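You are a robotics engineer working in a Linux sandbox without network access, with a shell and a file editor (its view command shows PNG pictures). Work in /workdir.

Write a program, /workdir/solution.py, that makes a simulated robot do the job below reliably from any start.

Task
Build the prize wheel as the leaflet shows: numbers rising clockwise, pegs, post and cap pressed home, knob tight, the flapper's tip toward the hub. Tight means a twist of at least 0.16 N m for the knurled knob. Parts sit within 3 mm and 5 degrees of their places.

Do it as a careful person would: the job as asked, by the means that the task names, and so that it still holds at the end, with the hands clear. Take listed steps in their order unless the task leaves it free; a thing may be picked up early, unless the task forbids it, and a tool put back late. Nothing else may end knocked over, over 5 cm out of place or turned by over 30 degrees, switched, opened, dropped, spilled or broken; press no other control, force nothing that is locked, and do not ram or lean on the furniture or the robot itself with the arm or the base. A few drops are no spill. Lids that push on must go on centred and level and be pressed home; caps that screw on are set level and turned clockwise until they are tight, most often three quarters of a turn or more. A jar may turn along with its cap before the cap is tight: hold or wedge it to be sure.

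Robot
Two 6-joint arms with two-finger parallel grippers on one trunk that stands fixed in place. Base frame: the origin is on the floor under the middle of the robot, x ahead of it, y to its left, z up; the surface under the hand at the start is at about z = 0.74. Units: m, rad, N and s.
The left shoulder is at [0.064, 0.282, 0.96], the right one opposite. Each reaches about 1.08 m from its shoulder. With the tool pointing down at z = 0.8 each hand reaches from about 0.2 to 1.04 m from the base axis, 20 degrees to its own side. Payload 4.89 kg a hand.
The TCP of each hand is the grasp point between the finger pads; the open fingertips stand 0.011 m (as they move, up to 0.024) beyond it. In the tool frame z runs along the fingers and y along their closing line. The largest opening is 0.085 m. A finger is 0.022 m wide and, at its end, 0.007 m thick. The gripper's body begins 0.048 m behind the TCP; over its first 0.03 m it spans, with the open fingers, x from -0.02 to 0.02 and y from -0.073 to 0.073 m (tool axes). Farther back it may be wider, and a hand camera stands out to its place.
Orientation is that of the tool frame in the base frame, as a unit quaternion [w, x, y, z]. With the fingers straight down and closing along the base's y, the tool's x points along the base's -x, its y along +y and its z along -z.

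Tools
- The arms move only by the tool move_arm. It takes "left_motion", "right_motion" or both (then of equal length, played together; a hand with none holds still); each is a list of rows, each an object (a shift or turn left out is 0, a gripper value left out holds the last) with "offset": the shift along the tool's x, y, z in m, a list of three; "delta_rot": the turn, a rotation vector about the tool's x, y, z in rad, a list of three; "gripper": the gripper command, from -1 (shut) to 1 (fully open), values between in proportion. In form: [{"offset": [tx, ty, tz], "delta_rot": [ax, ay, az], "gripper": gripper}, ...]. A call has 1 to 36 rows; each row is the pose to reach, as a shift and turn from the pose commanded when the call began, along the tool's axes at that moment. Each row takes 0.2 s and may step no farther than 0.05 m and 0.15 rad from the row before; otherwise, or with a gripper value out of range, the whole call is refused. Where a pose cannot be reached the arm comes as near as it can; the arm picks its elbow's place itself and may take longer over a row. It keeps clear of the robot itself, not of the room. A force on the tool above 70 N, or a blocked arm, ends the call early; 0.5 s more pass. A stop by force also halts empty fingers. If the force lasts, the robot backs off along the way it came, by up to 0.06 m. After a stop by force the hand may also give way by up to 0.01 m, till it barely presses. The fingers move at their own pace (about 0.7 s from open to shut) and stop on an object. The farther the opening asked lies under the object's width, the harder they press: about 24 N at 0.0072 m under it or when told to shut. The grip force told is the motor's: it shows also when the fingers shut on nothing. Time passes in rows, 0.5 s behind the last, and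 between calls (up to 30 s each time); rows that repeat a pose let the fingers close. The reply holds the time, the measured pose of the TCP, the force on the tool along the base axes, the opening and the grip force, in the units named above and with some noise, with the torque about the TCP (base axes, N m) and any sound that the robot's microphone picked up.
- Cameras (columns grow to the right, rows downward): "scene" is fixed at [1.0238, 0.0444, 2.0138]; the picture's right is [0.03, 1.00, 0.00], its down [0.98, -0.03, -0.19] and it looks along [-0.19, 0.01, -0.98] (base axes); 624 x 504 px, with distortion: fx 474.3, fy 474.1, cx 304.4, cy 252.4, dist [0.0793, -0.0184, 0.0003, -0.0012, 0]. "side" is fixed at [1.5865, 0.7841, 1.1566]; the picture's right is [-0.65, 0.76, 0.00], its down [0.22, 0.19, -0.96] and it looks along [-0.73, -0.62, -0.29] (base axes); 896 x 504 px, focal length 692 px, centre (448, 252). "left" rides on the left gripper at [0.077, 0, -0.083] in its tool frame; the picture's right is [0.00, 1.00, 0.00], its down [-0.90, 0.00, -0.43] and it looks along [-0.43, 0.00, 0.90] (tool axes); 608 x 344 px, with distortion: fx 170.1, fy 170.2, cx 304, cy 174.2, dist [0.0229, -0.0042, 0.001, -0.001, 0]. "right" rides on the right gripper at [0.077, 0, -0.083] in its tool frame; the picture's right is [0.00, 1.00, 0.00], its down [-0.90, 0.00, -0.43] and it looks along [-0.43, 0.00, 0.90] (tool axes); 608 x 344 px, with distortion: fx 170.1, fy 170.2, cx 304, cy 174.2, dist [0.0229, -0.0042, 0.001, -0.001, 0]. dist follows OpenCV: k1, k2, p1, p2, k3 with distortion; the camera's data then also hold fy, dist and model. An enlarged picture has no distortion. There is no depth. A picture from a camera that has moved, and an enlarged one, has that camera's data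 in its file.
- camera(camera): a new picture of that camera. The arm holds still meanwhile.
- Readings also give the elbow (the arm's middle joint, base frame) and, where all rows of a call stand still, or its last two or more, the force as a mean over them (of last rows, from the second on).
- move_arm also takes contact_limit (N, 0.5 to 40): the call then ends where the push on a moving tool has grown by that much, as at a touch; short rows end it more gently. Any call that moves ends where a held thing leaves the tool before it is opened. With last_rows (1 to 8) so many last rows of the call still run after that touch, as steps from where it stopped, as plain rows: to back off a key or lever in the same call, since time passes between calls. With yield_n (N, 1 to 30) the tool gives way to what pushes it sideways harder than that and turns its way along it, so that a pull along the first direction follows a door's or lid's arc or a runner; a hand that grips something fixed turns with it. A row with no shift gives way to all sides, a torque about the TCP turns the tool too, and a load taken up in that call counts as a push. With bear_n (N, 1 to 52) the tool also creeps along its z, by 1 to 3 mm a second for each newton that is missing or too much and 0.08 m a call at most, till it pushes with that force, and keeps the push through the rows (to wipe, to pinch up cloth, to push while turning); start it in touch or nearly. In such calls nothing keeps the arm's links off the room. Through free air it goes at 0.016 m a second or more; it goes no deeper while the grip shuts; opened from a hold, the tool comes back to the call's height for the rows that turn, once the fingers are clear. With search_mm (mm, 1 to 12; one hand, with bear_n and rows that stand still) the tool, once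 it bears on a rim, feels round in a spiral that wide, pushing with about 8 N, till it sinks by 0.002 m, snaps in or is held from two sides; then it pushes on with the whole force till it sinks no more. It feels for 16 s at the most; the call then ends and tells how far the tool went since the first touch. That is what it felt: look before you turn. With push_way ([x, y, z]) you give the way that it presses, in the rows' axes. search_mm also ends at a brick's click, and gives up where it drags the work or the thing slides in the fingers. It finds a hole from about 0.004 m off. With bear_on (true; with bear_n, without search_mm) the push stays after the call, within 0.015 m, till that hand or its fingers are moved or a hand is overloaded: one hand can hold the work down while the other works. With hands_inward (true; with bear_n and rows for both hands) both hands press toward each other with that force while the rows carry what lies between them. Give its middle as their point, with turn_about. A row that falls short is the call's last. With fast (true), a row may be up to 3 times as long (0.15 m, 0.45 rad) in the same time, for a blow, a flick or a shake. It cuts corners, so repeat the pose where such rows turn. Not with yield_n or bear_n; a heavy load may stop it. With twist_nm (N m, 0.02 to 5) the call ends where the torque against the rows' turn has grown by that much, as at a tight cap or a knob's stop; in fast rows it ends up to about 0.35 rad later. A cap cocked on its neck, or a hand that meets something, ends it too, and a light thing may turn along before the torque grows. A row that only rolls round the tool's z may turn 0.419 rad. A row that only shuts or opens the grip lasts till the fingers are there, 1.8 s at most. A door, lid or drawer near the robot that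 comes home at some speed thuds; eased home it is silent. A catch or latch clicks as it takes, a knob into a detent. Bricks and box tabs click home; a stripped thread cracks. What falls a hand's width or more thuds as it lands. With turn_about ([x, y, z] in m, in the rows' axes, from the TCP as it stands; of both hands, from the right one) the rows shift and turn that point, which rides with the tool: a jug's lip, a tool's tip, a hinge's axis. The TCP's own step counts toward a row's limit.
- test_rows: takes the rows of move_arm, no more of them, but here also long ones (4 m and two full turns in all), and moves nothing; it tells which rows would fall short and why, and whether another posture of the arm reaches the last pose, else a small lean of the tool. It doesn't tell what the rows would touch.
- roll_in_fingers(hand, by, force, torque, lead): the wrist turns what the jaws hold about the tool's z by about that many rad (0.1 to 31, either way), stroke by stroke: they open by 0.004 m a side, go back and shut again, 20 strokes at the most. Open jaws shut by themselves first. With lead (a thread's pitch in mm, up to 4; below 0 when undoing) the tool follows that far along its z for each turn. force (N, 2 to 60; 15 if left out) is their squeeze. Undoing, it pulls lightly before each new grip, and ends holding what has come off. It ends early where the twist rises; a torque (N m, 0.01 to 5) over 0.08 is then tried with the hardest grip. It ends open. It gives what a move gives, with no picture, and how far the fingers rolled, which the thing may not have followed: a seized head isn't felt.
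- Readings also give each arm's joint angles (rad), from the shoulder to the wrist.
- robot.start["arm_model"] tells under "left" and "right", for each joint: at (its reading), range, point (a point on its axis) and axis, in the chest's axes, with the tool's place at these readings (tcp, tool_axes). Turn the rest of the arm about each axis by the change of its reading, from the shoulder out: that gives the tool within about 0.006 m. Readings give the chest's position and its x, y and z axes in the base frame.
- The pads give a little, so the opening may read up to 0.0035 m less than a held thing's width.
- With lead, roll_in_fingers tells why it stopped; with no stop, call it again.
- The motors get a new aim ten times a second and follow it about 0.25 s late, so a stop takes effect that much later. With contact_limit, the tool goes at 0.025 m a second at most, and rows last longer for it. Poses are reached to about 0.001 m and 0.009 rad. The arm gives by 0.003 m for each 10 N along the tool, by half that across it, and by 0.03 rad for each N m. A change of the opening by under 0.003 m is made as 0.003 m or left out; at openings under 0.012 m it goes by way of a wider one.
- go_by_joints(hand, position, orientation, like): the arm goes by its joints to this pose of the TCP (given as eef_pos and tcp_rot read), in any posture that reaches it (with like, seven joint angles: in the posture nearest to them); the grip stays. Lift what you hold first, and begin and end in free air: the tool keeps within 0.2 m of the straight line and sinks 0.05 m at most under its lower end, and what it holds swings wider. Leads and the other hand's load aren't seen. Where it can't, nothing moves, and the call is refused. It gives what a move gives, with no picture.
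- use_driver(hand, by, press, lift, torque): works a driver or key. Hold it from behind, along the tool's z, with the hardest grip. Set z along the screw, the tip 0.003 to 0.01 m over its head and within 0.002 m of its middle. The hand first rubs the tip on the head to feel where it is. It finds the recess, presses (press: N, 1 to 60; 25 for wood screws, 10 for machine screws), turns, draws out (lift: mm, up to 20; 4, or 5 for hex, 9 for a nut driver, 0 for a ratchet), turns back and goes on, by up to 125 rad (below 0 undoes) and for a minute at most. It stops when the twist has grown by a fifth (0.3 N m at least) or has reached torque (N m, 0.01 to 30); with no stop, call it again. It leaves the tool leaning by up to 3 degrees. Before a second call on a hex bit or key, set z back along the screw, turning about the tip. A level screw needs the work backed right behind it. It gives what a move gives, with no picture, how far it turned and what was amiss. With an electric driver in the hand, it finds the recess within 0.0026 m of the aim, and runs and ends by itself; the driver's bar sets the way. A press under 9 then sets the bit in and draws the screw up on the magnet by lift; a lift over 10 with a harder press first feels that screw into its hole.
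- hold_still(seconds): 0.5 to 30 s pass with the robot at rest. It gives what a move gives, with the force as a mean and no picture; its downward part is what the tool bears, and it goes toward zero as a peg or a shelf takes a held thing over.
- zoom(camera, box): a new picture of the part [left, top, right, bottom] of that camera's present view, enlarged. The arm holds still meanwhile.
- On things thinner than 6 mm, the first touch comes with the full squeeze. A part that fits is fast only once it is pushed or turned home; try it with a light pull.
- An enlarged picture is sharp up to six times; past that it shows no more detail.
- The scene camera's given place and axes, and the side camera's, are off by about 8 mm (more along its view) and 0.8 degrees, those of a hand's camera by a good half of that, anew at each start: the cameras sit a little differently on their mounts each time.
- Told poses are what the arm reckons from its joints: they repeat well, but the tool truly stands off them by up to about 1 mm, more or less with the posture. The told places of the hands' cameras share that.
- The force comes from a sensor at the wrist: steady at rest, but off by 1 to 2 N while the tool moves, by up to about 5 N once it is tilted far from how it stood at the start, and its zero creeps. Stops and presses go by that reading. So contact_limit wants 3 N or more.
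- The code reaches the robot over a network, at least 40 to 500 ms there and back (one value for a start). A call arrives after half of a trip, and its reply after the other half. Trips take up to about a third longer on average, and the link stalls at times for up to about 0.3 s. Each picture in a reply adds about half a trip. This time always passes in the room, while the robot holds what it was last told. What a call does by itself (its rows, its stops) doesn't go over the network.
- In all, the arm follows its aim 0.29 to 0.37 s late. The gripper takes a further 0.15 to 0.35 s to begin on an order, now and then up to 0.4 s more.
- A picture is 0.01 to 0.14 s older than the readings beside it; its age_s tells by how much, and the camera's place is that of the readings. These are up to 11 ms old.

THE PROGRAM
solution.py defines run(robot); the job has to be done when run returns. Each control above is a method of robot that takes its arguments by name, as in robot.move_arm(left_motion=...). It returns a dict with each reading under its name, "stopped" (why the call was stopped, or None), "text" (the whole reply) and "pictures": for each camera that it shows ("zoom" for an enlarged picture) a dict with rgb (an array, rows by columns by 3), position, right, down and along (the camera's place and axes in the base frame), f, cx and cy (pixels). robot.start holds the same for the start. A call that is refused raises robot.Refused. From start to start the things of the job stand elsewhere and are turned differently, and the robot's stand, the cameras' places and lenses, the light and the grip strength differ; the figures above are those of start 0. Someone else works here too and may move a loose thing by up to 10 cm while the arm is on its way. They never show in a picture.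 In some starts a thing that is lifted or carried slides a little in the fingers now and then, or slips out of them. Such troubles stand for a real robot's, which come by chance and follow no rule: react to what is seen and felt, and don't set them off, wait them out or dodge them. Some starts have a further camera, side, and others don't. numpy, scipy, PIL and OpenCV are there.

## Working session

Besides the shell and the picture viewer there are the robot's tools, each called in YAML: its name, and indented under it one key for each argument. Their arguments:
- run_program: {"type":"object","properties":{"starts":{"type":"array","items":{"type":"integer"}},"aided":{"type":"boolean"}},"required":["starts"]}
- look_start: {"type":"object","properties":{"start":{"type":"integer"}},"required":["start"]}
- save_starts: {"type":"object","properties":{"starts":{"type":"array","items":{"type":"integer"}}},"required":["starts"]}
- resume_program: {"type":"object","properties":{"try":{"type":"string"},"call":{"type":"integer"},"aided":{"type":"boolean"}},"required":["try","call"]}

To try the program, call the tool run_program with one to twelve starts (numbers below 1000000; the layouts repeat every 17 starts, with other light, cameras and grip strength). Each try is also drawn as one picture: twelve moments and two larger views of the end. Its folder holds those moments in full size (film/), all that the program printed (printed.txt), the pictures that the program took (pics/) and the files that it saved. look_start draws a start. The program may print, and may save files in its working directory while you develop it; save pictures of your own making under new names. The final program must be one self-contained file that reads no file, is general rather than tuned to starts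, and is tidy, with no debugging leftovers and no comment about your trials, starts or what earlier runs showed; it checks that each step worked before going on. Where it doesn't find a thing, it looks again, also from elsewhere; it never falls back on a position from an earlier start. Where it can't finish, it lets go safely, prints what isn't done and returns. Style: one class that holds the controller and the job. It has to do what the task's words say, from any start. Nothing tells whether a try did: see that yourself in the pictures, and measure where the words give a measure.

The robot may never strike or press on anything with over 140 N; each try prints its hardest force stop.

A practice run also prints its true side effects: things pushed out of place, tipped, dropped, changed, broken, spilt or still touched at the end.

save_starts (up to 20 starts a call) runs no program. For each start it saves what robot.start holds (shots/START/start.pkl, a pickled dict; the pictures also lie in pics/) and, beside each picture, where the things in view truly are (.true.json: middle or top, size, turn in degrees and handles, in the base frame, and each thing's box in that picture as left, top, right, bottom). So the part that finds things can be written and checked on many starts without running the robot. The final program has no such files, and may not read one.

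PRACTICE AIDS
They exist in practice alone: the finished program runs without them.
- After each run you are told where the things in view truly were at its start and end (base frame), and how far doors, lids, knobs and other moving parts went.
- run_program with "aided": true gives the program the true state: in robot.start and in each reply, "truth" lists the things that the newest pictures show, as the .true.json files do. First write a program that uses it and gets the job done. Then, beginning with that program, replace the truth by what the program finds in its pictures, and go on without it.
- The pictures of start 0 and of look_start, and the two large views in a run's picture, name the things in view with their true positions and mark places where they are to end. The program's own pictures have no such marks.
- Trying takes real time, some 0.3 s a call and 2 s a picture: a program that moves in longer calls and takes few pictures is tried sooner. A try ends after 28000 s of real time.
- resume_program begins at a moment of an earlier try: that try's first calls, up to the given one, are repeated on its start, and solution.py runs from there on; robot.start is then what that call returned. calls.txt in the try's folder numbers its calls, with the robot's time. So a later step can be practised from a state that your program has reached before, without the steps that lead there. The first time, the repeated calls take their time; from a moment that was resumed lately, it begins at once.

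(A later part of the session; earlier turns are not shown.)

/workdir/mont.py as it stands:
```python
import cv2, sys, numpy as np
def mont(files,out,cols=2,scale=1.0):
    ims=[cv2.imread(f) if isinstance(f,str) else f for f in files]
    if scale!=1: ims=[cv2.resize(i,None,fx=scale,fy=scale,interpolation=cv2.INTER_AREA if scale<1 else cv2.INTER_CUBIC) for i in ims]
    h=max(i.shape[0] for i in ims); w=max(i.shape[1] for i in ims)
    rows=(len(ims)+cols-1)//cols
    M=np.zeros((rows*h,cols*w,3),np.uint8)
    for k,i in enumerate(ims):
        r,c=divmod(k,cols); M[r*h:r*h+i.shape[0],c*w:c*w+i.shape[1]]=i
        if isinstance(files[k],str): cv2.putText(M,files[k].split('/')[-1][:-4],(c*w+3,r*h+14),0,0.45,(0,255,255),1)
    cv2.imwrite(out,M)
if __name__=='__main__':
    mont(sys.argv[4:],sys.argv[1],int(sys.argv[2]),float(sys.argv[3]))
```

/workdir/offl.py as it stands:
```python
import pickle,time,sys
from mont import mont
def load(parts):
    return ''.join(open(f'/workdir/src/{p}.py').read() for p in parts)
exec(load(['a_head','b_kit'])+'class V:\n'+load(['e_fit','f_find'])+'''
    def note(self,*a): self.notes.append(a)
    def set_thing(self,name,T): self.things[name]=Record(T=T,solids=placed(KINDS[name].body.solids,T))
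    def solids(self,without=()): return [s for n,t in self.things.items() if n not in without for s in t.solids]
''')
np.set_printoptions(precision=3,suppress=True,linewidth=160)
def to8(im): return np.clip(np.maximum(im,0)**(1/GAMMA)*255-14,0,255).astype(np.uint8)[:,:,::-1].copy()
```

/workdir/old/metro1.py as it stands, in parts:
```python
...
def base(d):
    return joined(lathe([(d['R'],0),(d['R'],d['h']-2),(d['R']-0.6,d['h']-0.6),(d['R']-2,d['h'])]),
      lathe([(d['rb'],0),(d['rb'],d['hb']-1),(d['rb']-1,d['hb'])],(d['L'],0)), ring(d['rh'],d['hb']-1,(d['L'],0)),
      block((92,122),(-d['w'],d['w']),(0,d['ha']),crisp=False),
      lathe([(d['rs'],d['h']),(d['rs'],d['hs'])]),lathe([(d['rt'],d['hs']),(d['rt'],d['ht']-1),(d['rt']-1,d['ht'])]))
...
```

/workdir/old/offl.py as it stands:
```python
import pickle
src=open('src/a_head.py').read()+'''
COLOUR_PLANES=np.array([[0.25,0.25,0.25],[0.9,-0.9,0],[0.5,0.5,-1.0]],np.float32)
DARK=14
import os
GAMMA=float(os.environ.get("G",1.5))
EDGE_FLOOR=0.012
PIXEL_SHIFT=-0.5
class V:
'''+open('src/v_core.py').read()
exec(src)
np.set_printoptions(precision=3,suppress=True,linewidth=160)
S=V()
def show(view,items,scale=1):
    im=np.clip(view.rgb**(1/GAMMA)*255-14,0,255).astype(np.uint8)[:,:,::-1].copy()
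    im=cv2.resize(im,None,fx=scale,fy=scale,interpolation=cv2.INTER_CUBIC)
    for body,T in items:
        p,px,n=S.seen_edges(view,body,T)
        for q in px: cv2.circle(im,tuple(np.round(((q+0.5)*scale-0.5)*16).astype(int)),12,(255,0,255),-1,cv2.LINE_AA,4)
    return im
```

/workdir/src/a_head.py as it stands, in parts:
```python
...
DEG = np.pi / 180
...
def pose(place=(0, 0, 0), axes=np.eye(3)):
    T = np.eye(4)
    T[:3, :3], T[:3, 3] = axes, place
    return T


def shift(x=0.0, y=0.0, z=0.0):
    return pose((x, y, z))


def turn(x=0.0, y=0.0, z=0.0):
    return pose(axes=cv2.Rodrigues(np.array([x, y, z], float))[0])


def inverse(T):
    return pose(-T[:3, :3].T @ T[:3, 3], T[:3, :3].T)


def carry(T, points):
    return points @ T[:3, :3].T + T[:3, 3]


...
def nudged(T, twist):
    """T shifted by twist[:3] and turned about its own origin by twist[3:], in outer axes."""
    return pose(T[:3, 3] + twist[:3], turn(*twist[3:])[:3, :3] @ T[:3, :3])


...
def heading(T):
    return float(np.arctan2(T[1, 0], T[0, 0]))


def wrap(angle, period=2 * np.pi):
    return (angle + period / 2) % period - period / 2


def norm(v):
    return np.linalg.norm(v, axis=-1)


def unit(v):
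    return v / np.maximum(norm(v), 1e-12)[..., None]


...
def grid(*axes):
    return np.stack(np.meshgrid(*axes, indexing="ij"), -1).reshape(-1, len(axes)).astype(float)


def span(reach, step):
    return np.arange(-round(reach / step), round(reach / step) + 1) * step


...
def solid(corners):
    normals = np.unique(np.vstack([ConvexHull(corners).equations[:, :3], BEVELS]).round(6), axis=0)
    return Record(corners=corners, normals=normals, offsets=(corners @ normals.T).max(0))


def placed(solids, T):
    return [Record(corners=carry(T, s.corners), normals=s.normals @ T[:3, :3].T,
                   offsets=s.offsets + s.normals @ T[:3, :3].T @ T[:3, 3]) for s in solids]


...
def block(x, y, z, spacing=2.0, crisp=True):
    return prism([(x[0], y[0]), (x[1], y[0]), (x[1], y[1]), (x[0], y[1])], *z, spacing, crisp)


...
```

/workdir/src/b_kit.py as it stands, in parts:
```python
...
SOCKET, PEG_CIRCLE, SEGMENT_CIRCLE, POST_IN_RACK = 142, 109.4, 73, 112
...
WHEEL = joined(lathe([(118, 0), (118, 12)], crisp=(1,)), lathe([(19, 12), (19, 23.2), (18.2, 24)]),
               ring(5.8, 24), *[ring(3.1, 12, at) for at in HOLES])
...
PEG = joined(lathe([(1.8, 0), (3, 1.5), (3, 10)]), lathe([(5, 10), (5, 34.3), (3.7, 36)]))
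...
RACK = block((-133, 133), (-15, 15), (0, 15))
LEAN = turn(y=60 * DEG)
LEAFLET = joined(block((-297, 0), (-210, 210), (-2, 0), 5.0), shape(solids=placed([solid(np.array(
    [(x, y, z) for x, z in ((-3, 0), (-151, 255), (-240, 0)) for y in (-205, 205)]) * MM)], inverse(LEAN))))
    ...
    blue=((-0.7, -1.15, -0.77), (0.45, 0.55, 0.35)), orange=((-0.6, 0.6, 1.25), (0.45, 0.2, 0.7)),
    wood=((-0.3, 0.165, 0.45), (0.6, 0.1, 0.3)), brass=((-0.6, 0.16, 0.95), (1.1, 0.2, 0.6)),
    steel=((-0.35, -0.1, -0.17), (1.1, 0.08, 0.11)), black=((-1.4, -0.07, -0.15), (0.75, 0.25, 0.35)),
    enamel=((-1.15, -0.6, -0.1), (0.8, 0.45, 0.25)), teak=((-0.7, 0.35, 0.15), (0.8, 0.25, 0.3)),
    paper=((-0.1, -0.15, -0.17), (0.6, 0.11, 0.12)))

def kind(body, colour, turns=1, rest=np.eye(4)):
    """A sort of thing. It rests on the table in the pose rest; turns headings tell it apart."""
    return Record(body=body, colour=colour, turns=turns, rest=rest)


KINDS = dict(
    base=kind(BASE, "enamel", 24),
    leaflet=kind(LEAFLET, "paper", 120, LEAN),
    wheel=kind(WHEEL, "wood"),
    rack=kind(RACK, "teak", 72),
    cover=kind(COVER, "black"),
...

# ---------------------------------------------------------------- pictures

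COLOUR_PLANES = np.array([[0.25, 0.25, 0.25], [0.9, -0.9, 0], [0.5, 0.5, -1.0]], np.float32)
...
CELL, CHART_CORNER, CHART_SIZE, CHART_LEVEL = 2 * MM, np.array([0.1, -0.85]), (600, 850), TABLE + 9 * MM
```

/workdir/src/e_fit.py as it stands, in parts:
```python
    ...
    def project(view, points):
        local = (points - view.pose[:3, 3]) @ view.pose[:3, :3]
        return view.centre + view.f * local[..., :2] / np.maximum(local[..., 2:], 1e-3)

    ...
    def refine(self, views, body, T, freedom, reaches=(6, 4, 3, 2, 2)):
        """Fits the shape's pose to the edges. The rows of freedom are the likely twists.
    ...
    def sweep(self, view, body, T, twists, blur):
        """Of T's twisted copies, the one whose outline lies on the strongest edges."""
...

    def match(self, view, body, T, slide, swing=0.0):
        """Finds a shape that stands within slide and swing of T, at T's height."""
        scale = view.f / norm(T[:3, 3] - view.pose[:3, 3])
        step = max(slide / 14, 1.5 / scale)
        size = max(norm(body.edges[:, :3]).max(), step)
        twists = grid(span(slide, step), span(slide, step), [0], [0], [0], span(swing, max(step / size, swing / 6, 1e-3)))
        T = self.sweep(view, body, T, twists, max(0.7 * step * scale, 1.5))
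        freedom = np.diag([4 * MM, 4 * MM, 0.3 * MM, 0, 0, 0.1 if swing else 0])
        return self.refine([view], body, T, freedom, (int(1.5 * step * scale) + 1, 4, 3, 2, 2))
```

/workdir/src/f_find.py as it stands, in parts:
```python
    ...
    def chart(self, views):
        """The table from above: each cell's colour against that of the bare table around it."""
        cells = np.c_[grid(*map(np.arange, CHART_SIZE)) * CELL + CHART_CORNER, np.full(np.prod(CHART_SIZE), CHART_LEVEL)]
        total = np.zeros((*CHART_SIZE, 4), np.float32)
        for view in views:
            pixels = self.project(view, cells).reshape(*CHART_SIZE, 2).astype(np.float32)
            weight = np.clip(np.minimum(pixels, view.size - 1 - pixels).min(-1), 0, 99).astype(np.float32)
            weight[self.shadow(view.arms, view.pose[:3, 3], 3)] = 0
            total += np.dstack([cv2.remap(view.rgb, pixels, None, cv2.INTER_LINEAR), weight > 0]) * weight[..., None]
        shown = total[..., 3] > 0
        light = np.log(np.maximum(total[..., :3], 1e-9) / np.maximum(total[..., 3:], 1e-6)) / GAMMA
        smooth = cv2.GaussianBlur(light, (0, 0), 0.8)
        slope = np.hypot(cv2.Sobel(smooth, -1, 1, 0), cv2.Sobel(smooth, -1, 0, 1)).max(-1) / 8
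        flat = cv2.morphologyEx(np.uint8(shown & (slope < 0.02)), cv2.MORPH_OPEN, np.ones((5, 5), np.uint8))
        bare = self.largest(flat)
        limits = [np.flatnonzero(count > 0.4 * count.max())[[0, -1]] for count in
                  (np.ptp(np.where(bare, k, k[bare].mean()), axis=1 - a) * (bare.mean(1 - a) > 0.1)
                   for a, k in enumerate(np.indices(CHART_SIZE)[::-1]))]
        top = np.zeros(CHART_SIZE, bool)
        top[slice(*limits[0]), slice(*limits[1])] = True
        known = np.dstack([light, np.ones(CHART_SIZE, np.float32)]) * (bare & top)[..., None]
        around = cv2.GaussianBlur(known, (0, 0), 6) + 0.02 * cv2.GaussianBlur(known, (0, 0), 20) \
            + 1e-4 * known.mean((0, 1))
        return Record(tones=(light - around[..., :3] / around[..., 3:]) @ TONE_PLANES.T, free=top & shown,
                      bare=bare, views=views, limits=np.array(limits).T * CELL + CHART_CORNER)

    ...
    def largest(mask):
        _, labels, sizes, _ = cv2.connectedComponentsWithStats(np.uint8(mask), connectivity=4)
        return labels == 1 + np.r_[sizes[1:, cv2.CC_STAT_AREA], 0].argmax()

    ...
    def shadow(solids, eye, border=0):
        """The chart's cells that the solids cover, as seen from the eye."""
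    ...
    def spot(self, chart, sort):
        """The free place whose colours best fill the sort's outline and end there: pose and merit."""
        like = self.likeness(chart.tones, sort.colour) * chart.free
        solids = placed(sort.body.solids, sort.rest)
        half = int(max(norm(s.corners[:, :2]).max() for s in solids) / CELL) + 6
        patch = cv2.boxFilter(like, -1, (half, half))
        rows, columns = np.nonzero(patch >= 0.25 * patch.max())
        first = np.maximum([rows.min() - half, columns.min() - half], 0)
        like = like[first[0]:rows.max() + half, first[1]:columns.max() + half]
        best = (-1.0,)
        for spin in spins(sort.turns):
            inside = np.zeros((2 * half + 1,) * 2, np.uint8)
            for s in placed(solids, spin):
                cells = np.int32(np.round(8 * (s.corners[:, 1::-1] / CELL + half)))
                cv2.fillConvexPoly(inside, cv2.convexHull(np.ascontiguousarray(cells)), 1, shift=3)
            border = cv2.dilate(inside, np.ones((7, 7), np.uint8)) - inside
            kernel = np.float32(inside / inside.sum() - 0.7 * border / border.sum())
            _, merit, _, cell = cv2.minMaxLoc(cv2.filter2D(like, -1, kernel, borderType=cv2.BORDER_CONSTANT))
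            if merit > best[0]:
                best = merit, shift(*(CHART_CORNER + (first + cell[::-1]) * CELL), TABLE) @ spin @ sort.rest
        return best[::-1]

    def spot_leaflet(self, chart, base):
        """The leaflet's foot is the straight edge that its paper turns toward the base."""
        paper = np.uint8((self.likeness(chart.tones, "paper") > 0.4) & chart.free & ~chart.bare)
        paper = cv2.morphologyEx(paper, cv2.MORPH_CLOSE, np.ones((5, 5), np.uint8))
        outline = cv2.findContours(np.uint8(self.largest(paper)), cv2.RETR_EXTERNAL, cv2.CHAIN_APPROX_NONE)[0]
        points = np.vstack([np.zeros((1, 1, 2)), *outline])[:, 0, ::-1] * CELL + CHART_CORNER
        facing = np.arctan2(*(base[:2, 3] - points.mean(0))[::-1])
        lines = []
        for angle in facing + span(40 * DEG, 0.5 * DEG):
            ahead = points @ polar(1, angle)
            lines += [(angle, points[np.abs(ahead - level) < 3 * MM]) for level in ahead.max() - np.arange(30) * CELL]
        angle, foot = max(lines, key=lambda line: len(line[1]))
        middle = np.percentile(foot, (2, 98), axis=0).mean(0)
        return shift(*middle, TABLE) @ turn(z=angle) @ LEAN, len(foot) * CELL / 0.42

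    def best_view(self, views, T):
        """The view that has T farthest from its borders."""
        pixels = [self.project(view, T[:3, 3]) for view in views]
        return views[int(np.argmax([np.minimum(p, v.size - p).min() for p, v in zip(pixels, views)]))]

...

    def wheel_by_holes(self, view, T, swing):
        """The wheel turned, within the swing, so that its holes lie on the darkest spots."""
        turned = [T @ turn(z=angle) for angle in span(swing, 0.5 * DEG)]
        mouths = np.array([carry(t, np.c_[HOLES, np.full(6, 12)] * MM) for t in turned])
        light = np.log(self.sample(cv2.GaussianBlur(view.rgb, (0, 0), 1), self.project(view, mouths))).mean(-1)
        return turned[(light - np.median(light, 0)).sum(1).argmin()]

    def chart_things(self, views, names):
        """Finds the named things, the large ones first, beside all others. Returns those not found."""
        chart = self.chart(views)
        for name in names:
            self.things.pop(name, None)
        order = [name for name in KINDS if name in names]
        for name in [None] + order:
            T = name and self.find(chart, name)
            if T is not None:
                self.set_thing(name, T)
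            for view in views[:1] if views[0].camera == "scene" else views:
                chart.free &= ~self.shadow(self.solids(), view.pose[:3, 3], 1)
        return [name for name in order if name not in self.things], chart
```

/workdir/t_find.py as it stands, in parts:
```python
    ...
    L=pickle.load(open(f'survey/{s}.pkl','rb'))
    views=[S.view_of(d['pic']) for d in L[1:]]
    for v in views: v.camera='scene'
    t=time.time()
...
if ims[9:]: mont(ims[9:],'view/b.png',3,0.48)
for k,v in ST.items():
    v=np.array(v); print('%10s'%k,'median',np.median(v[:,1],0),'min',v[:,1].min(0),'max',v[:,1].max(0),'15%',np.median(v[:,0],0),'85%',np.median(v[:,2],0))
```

View /workdir/view/a.png

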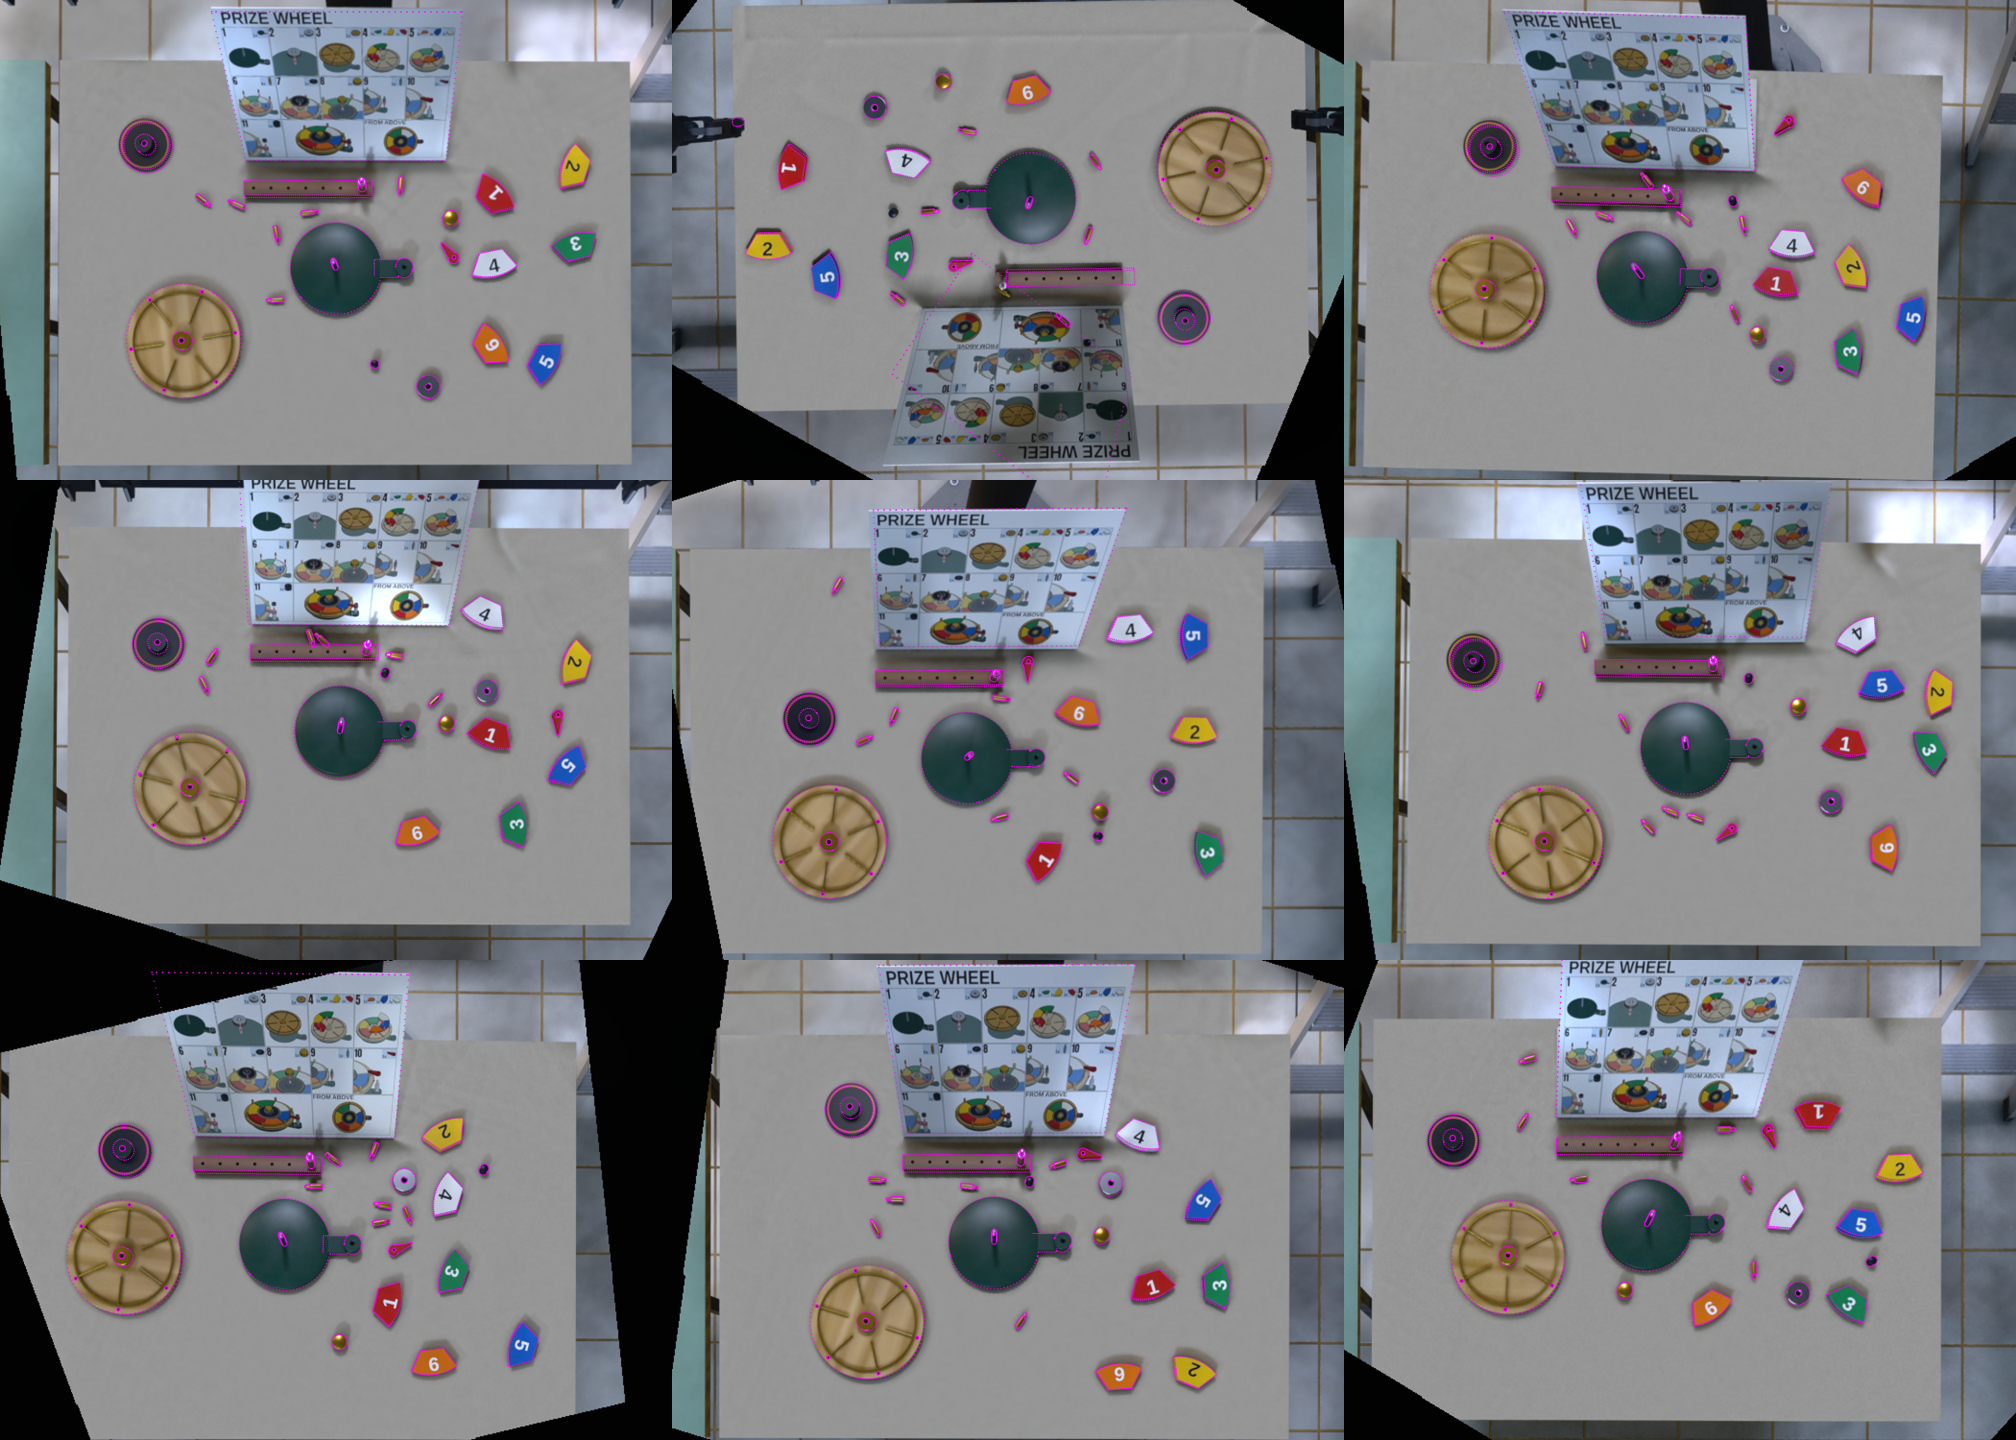

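```bash
cd /workdir; python3 - <<'E'
s=open('src/f_find.py').read()
a=s.index('    def spot_leaflet'); b=s.index('    def best_view')
s=s[:a]+'''    def spot_leaflet(self, chart):
        """The leaflet is the largest thing left on the table, and it faces the base."""
        cover = cv2.morphologyEx(np.uint8(chart.free & ~chart.bare), cv2.MORPH_CLOSE, np.ones((7, 7), np.uint8))
        cells = np.argwhere(self.largest(cv2.morphologyEx(cover, cv2.MORPH_OPEN, np.ones((41, 41), np.uint8))))
        if not len(cells):
            return np.eye(4), 0.0
        points = cells * CELL + CHART_CORNER
        facing = unit(self.things["base"].T[:2, 3] - points.mean(0))
        foot = points.mean(0) + facing * np.percentile((points - points.mean(0)) @ facing, 97)
        T = shift(*foot, TABLE) @ turn(z=np.arctan2(*facing[::-1])) @ LEAN
        view = self.best_view(chart.views, T, 0.4)
        view.screens = []
        return self.match(view, LEAFLET, T, 0.09, 20 * DEG, 14)

'''+s[b:]
a=s.index('    def best_view'); b=s.index('    def wheel_by_holes')
s=s[:a]+'''    def best_view(self, views, T, radius):
        """The most enlarged view that shows this much around T, else the one that shows the most."""
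        def worth(view):
            pixel, scale = self.project(view, T[:3, 3]), view.f / norm(T[:3, 3] - view.pose[:3, 3])
            room = np.minimum(pixel, view.size - pixel).min() / scale
            return min(room, radius), round(np.log(scale), 1), room
        return max(views, key=worth)

    def find(self, chart, name):
        """Looks for a thing in the free part of the chart. Returns its pose, or None."""
        sort = KINDS[name]
        if name == "post":
            rack = self.things["rack"].T
            guesses, merit = [rack @ shift(end * POST_IN_RACK * MM, 0, 15 * MM) for end in (-1, 1)], 1.0
        else:
            T, merit = self.spot_leaflet(chart) if name == "leaflet" else self.spot(chart, sort)
            guesses = [T, T @ shift(z=40 * MM) @ turn(x=np.pi)] if sort.body is PEG else [T]
        fits = []
        for T in guesses:
            view = self.best_view(chart.views, T, min(sort.radius, 0.13))
            view.screens = self.solids(without=[name])
            if sort.body is WHEEL:
                T = self.wheel_by_holes(view, self.match(view, WHEEL, T, 6 * MM)[0], 30 * DEG)
            slide = np.clip(0.15 * sort.radius, 3 * MM, 9 * MM)
            fits.append(self.match(view, sort.body, T, slide, 0 if sort.turns == 1 else 2.5 / sort.turns))
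        T, support = max(fits, key=lambda fit: fit[1])
        self.note("find", name, merit, support)
        return T if merit > 0.2 and support > 0.4 else None

'''+s[b:]
s=s.replace('''            for view in views[:1] if views[0].camera == "scene" else views:
                chart.free &= ~self.shadow(self.solids(), view.pose[:3, 3], 1)''','''            for eye in {tuple(view.pose[:3, 3]) for view in views}:
                chart.free &= ~self.shadow(self.solids(), np.array(eye), 1)''')
s=s.replace("half = int(max(norm(s.corners[:, :2]).max() for s in solids) / CELL) + 6","half = int(sort.radius / CELL) + 6")
s=s.replace("weight = np.clip(np.minimum(pixels, view.size - 1 - pixels).min(-1), 0, 99).astype(np.float32)","weight = np.clip(np.minimum(pixels, view.size - 1 - pixels).min(-1), 0, 99).astype(np.float32)\n            weight *= (view.f / norm(cells - view.pose[:3, 3]).reshape(CHART_SIZE) * MM) ** 4")
s=s.replace("np.maximum(total[..., :3], 1e-9) / np.maximum(total[..., 3:], 1e-6)","np.maximum(total[..., :3], 1e-15) / np.maximum(total[..., 3:], 1e-12)")
open('src/f_find.py','w').write(s)
s=open('src/e_fit.py').read()
a=s.index('    def match')
s=s[:a]+'''    def match(self, view, body, T, slide, swing=0.0, steps=8):
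        """Finds a shape that stands within slide and swing of T, at T's height."""
        scale = view.f / norm(T[:3, 3] - view.pose[:3, 3])
        step = max(slide / steps, 1.5 / scale)
        angles = span(swing, step / norm(body.edges[:, :3]).max())
        twists = grid(span(slide, step), span(slide, step), [0], [0], [0], angles)
        T = self.sweep(view, body, T, twists, max(0.7 * step * scale, 1.2))
        freedom = np.diag([4 * MM, 4 * MM, 0.3 * MM, 0, 0, 0.1 if swing else 0])
        return self.refine([view], body, T, freedom, (int(1.5 * step * scale) + 1, 4, 3, 2, 2))

'''
open('src/e_fit.py','w').write(s)
s=open('src/b_kit.py').read()
s=s.replace('''    return Record(body=body, colour=colour, turns=turns, rest=rest)''','''    radius = max(norm(s.corners[:, :2]).max() for s in placed(body.solids, rest))
    return Record(body=body, colour=colour, turns=turns, rest=rest, radius=radius)''')
s=s.replace('''    leaflet=kind(LEAFLET, "paper", 120, LEAN),
    wheel=kind(WHEEL, "wood"),
''','''    leaflet=kind(LEAFLET, None, 120, LEAN),
    wheel=kind(WHEEL, "wood"),
''')
s=s.replace('''    enamel=((-1.15, -0.6, -0.1), (0.8, 0.45, 0.25)), teak=((-0.7, 0.35, 0.15), (0.8, 0.25, 0.3)),
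    paper=((-0.1, -0.15, -0.17), (0.6, 0.11, 0.12)))''','''    enamel=((-1.05, -0.58, 0.0), (0.75, 0.48, 0.22)), teak=((-0.7, 0.22, 0.13), (0.9, 0.14, 0.22)))''')
s=s.replace("brass=((-0.6, 0.16, 0.95), (1.1, 0.2, 0.6))","brass=((-0.7, 0.16, 1.05), (1.2, 0.2, 0.72))").replace("black=((-1.4, -0.07, -0.15), (0.75, 0.25, 0.35))","black=((-1.35, -0.07, -0.15), (0.8, 0.28, 0.38))")
s=s.replace('''# ---------------------------------------------------------------- pictures
''','''# ---------------------------------------------------------------- the robot

MIRROR = dict(left=np.array([1, -1, 1]), right=np.ones(3))  # the left arm is the right one's mirror image
SHOULDER = np.array([0.06, -0.42, 0.96])
UPPER_ARM, FOREARM, WRIST_ASIDE, WRIST_LINK, HAND_LENGTH = 0.425, 0.392, 0.134, 0.1, 0.242
JOINT_LIMITS = np.array([(-1.6, 1.6), (-0.7, 1.85), (0.22, 2.6), (-1.0, 4.6), (0.4, 2.74), (-3.0, 3.0)]).T
DOWN = pose(axes=np.diag([-1.0, 1.0, -1.0]))
PARKED = {hand: shift(*MIRROR[hand] * (0.42, -0.45, 1.12)) @ DOWN for hand in HANDS}
OPEN, PAD_HALF = 85.2 * MM, 11 * MM
HAND = block((-22, 22), (-75, 75), (-85, 25)).solids + block((-60, 100), (-50, 50), (-300, -80)).solids


def fingertip(width):
    """How far the fingers reach beyond the TCP at this opening."""
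    return (np.sqrt(57.15 ** 2 - (width / MM / 2 - 6.3) ** 2) - 33.3) * MM


def hand_spheres(width):
    """Spheres (x, y, z, radius) that fill the hand; all but the fingers' hold a margin."""
    y, tip = width / MM / 2, fingertip(width) / MM
    side = [(x, y + 3.3, tip - 3.3 - back, 3.3) for x in (-7.7, -2.6, 2.6, 7.7) for back in (0, 5, 10, 16, 23, 30)]
    side += [(x, y + 8.3, tip - back, 5) for x in (-2.5, 2.5) for back in (11, 18, 26, 34)]
    side += [(x, y + out, tip - back, 12) for x in (-6, 6) for out, back in ((9, 47), (23, 54))]
    side += [(0, y / 2 + 16, tip - 65, 24), (0, y / 2 + 30, tip - 72, 24), (0, 50, -80, 28), (0, 14, -70, 25),
             (-38, 14, -102, 27), (83, 14, -101, 26)]
    middle = [(55, 0, -112, 24), (0, 0, -112, 48), *[(0, 0, -back, 50) for back in (150, 190, 230, 262)]]
    return np.vstack([side, np.array(side) * (1, -1, 1, 1), middle]) * MM


def fingers(width):
    """Solids around the fingers, which hide things from the hand's camera."""
    y, tip = width / MM / 2, fingertip(width) / MM
    parts = ((12, [(y - 0.8, tip + 1), (y + 8, tip + 1), (y + 15, tip - 6), (y + 15, tip - 40), (y - 0.8, tip - 40)]),
             (21, [(y - 3, tip - 36), (y + 30, tip - 40), (76, -70), (0, -70), (0, -47)]))
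    return [solid(np.array([(x, side * y, z) for x in (-half, half) for y, z in outline]) * MM)
            for side in (-1, 1) for half, outline in parts]


# ---------------------------------------------------------------- pictures
''')
open('src/b_kit.py','w').write(s)
s=open('t_find.py').read()
s=s.replace("for d in L[1:]]","for d in L]").replace("    for v in views: v.camera='scene'","    for v in views: v.arms=[x for h in HANDS for x in placed(HAND,PARKED[h])]")
s=s[:s.index('for k,v in ST')]
open('t_find.py','w').write(s)
E
python3 t_find.py
```

```text
Traceback (most recent call last):
  File "/workdir/t_find.py", line 10, in <module>
    miss,chart=S.chart_things(views,list(KINDS))
               ~~~~~~~~~~~~~~^^^^^^^^^^^^^^^^^^^
  File "<string>", line 559, in chart_things
  File "<string>", line 528, in find
KeyError: 'rack'
```

```bash
cd /workdir; python3 - <<'E'
s=open('src/b_kit.py').read()
s=s.replace('''    leaflet=kind(LEAFLET, None, 120, LEAN),
    wheel=kind(WHEEL, "wood"),
    rack=kind(RACK, "teak", 72),
''','''    wheel=kind(WHEEL, "wood"),
    rack=kind(RACK, "teak", 72),
    leaflet=kind(LEAFLET, None, 120, LEAN),
''')
open('src/b_kit.py','w').write(s)
s=open('src/f_find.py').read()
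s=s.replace('''        if name == "post":
            rack''','''        if name == "post" and "rack" in self.things:
            rack''')
open('src/f_find.py','w').write(s)
E
python3 t_find.py
```

```text
0 4.6s [] [ 0.24  -0.624  1.164  0.558] leat 0.73/0.68 peg2 0.61/0.60 peg4 0.57/0.59 peg5 0.51/0.97 peg6 0.46/0.75
1 4.7s [] [ 0.21  -0.62   1.048  0.57 ] covr 0.52/0.94 capp 0.54/1.00 peg6 0.48/0.79
2 5.0s [] [ 0.216 -0.708  1.19   0.486] peg1 0.62/0.67 peg4 0.50/0.90 peg5 0.44/0.99 peg6 0.39/0.96
3 4.2s [] [ 0.302 -0.624  1.12   0.556] base 0.69/0.61 whel 0.65/0.51 rack 0.66/0.67 seg1 0.76/0.62 seg3 0.74/0.68 seg5 0.73/0.67 peg4 0.51/0.88 peg5 0.50/1.00 peg6 0.48/0.96
4 4.0s [] [ 0.344 -0.728  1.18   0.476] peg2 0.54/0.93 peg3 0.53/0.83 peg4 0.52/0.94 peg5 0.48/0.96 peg6 0.46/0.98
5 4.8s [] [ 0.328 -0.616  1.164  0.57 ] leat 0.64/0.62 peg6 0.54/0.96
6 4.5s [] [ 0.362 -0.728  1.192  0.444] base 0.67/0.66 seg5 0.74/0.65 capp 0.50/1.00 peg6 0.54/0.86
7 4.9s [] [ 0.276 -0.648  1.192  0.532] covr 0.50/0.95 capp 0.50/0.96 peg5 0.38/0.93 peg6 0.36/0.87
8 3.9s [] [ 0.324 -0.688  1.154  0.488] whel 0.71/0.63 capp 0.53/1.00 peg5 0.52/0.94 peg6 0.48/0.78
9 4.1s [] [ 0.296 -0.708  1.258  0.484] capp 0.44/1.00 peg6 0.41/0.92
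10 3.9s [] [ 0.358 -0.604  1.186  0.566] whel 0.68/0.58 rack 0.70/0.67 peg3 0.55/0.96 peg4 0.52/0.66 peg5 0.50/0.80 peg6 0.49/0.95
11 4.4s [] [ 0.39  -0.742  1.232  0.458] peg1 0.53/1.00 peg2 0.53/0.94 peg3 0.53/0.94 peg4 0.52/0.87 peg5 0.35/0.99 peg6 0.33/0.92
12 3.8s [] [ 0.31  -0.67   1.16   0.526] peg4 0.53/0.93 peg5 0.51/0.98 peg6 0.47/0.96
13 4.5s [] [ 0.316 -0.6    1.15   0.576] peg5 0.54/0.88 peg6 0.48/0.84
14 3.9s [] [ 0.352 -0.664  1.19   0.52 ] peg6 0.54/0.97
15 5.1s [] [ 0.192 -0.778  1.132  0.424] whel 0.54/0.89 covr 0.42/0.96 beag 0.54/0.77 peg6 0.46/0.99
16 4.6s [] [ 0.318 -0.7    1.144  0.472] capp 0.40/0.96 peg5 0.53/0.91 peg6 0.52/0.91
```

```bash
cd /workdir; cat > t_truth.py <<'E'
# compare found poses with the truth after a similarity fit; save corrected layouts
from offl import *
TR=pickle.load(open('truth.pkl','rb'))
names={'thrust bearing':'bearing','wooden wheel':'wheel','hub cover':'cover','red flapper':'flapper',**{f'{c} segment':f'segment {k+1}' for k,c in enumerate('red yellow green white blue orange'.split())}}
for s in range(17):
    F=pickle.load(open(f'survey/found{s}.pkl','rb'))
    a=[];b=[]
    for t in TR[s]:
        n=names.get(t['name'])
        if n and n!='flapper':
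            T=F[n]@shift(-0.0008 if 'seg' in n else 0); a.append(complex(*T[:2,3])); b.append(complex(*t['centre'][:2]))
    a=np.array(a);b=np.array(b); k,*_=np.linalg.lstsq(np.c_[a,np.ones(len(a))],b,rcond=None)
    G={}
    for n,T in F.items():
        z=complex(*T[:2,3])*k[0]+k[1]; G[n]=nudged(T,np.r_[z.real-T[0,3],z.imag-T[1,3],0,0,0,np.angle(k[0])])
    out=[]
    for t in TR[s]:
        n=names.get(t['name'])
        if n is None:
            d,n=min((norm(carry(G[n],np.array([0,0,.018]))[:2]-t['centre'][:2]),n) for n in G if 'peg' in n)
            e=wrap(np.arctan2(G[n][1,2],G[n][0,2])-t['yaw']*DEG)/DEG
        else:
            d=norm(carry(G[n],np.array([0.0147 if n=='flapper' else 0,0,0]))[:2]-t['centre'][:2])
            e=wrap(heading(G[n])-(t['yaw']+{'seg':-90,'fla':180,'whe':30}.get(n[:3],0))*DEG,60*DEG if n=='wheel' else 2*np.pi)/DEG if n[:3] in('seg','fla','whe') else 0
        if d>0.003 or abs(e)>4: out.append('%s %.1fmm %.0fdeg'%(n,d*1000,e))
    rel=lambda n:np.r_[(inverse(G['base'])@G[n])[:2,3]*1000,wrap(heading(G[n])-heading(G['base']))/DEG].round()
    print(s,'base',G['base'][:2,3],round(heading(G['base'])/DEG),'rack',rel('rack'),'post',rel('post')[:2],'leaf',rel('leaflet'),out)
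    pickle.dump(G,open(f'survey/layout{s}.pkl','wb'))
E
python3 t_truth.py; python3 mont.py view/a.png 3 0.4 view/f0.png view/f1.png view/f3.png view/f11.png view/f13.png view/f15.png
```

```text
0 base [ 0.739 -0.04 ] 90 rack [-57. 163.  -1.] post [ 55. 165.] leaf [ 27. 287. -90.] ['peg 3 137.2mm 96deg', 'peg 3 169.1mm -42deg', 'peg 3 104.8mm 124deg']
1 base [ 0.61 -0.01] -90 rack [-57. 164. 180.] post [ 55. 165.] leaf [ 20. 231. -90.] []
2 base [ 0.79  -0.139] 90 rack [-56. 165.  -0.] post [ 55. 165.] leaf [ 21. 230. -89.] []
3 base [ 0.692 -0.04 ] 92 rack [-50. 170.  -2.] post [ 60. 166.] leaf [ 32. 232. -92.] []
4 base [ 0.79  -0.141] 90 rack [-57. 165.   0.] post [ 55. 165.] leaf [ 27. 234. -90.] []
5 base [ 0.739 -0.039] 90 rack [-58. 165.  -0.] post [ 55. 165.] leaf [ 32. 237. -90.] []
6 base [ 0.79  -0.138] 90 rack [-58. 165.  -0.] post [ 54. 165.] leaf [ 18. 229. -90.] ['peg 3 2.3mm 179deg']
7 base [ 0.79  -0.091] 90 rack [-56. 165.   0.] post [ 55. 165.] leaf [ 23. 228. -88.] []
8 base [ 0.74  -0.141] 90 rack [-55. 166.  -0.] post [ 57. 165.] leaf [ 23. 234. -90.] ['peg 6 0.8mm 172deg', 'peg 5 3.1mm -3deg']
9 base [ 0.84 -0.14] 90 rack [-56. 165.   0.] post [ 55. 165.] leaf [ 25. 234. -88.] ['peg 1 1.1mm 172deg', 'peg 4 1.9mm -91deg']
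10 base [ 0.79  -0.041] 91 rack [-54. 167.  -0.] post [ 57. 165.] leaf [ 39. 277. -90.] ['segment 5 4.0mm -3deg', 'peg 4 1.3mm 4deg', 'peg 2 104.4mm -28deg']
11 base [ 0.841 -0.138] 90 rack [-57. 165.  -0.] post [ 56. 169.] leaf [ 23. 213. -88.] []
12 base [ 0.74 -0.09] 90 rack [-58. 165.  -0.] post [ 55. 166.] leaf [ 26. 241. -90.] []
13 base [ 0.74 -0.04] 90 rack [-57. 165.   0.] post [ 55. 166.] leaf [ 24. 223. -85.] ['peg 6 0.7mm -172deg']
14 base [ 0.79 -0.09] 90 rack [-56. 165.  -0.] post [ 55. 165.] leaf [ 27. 231. -89.] []
15 base [ 0.74  -0.189] 90 rack [-56. 165.  -0.] post [ 55. 165.] leaf [ 22. 239. -91.] ['peg 5 2.0mm 6deg']
16 base [ 0.74  -0.141] 90 rack [-54. 167.  -0.] post [ 57. 166.] leaf [ 22. 234. -90.] []
```

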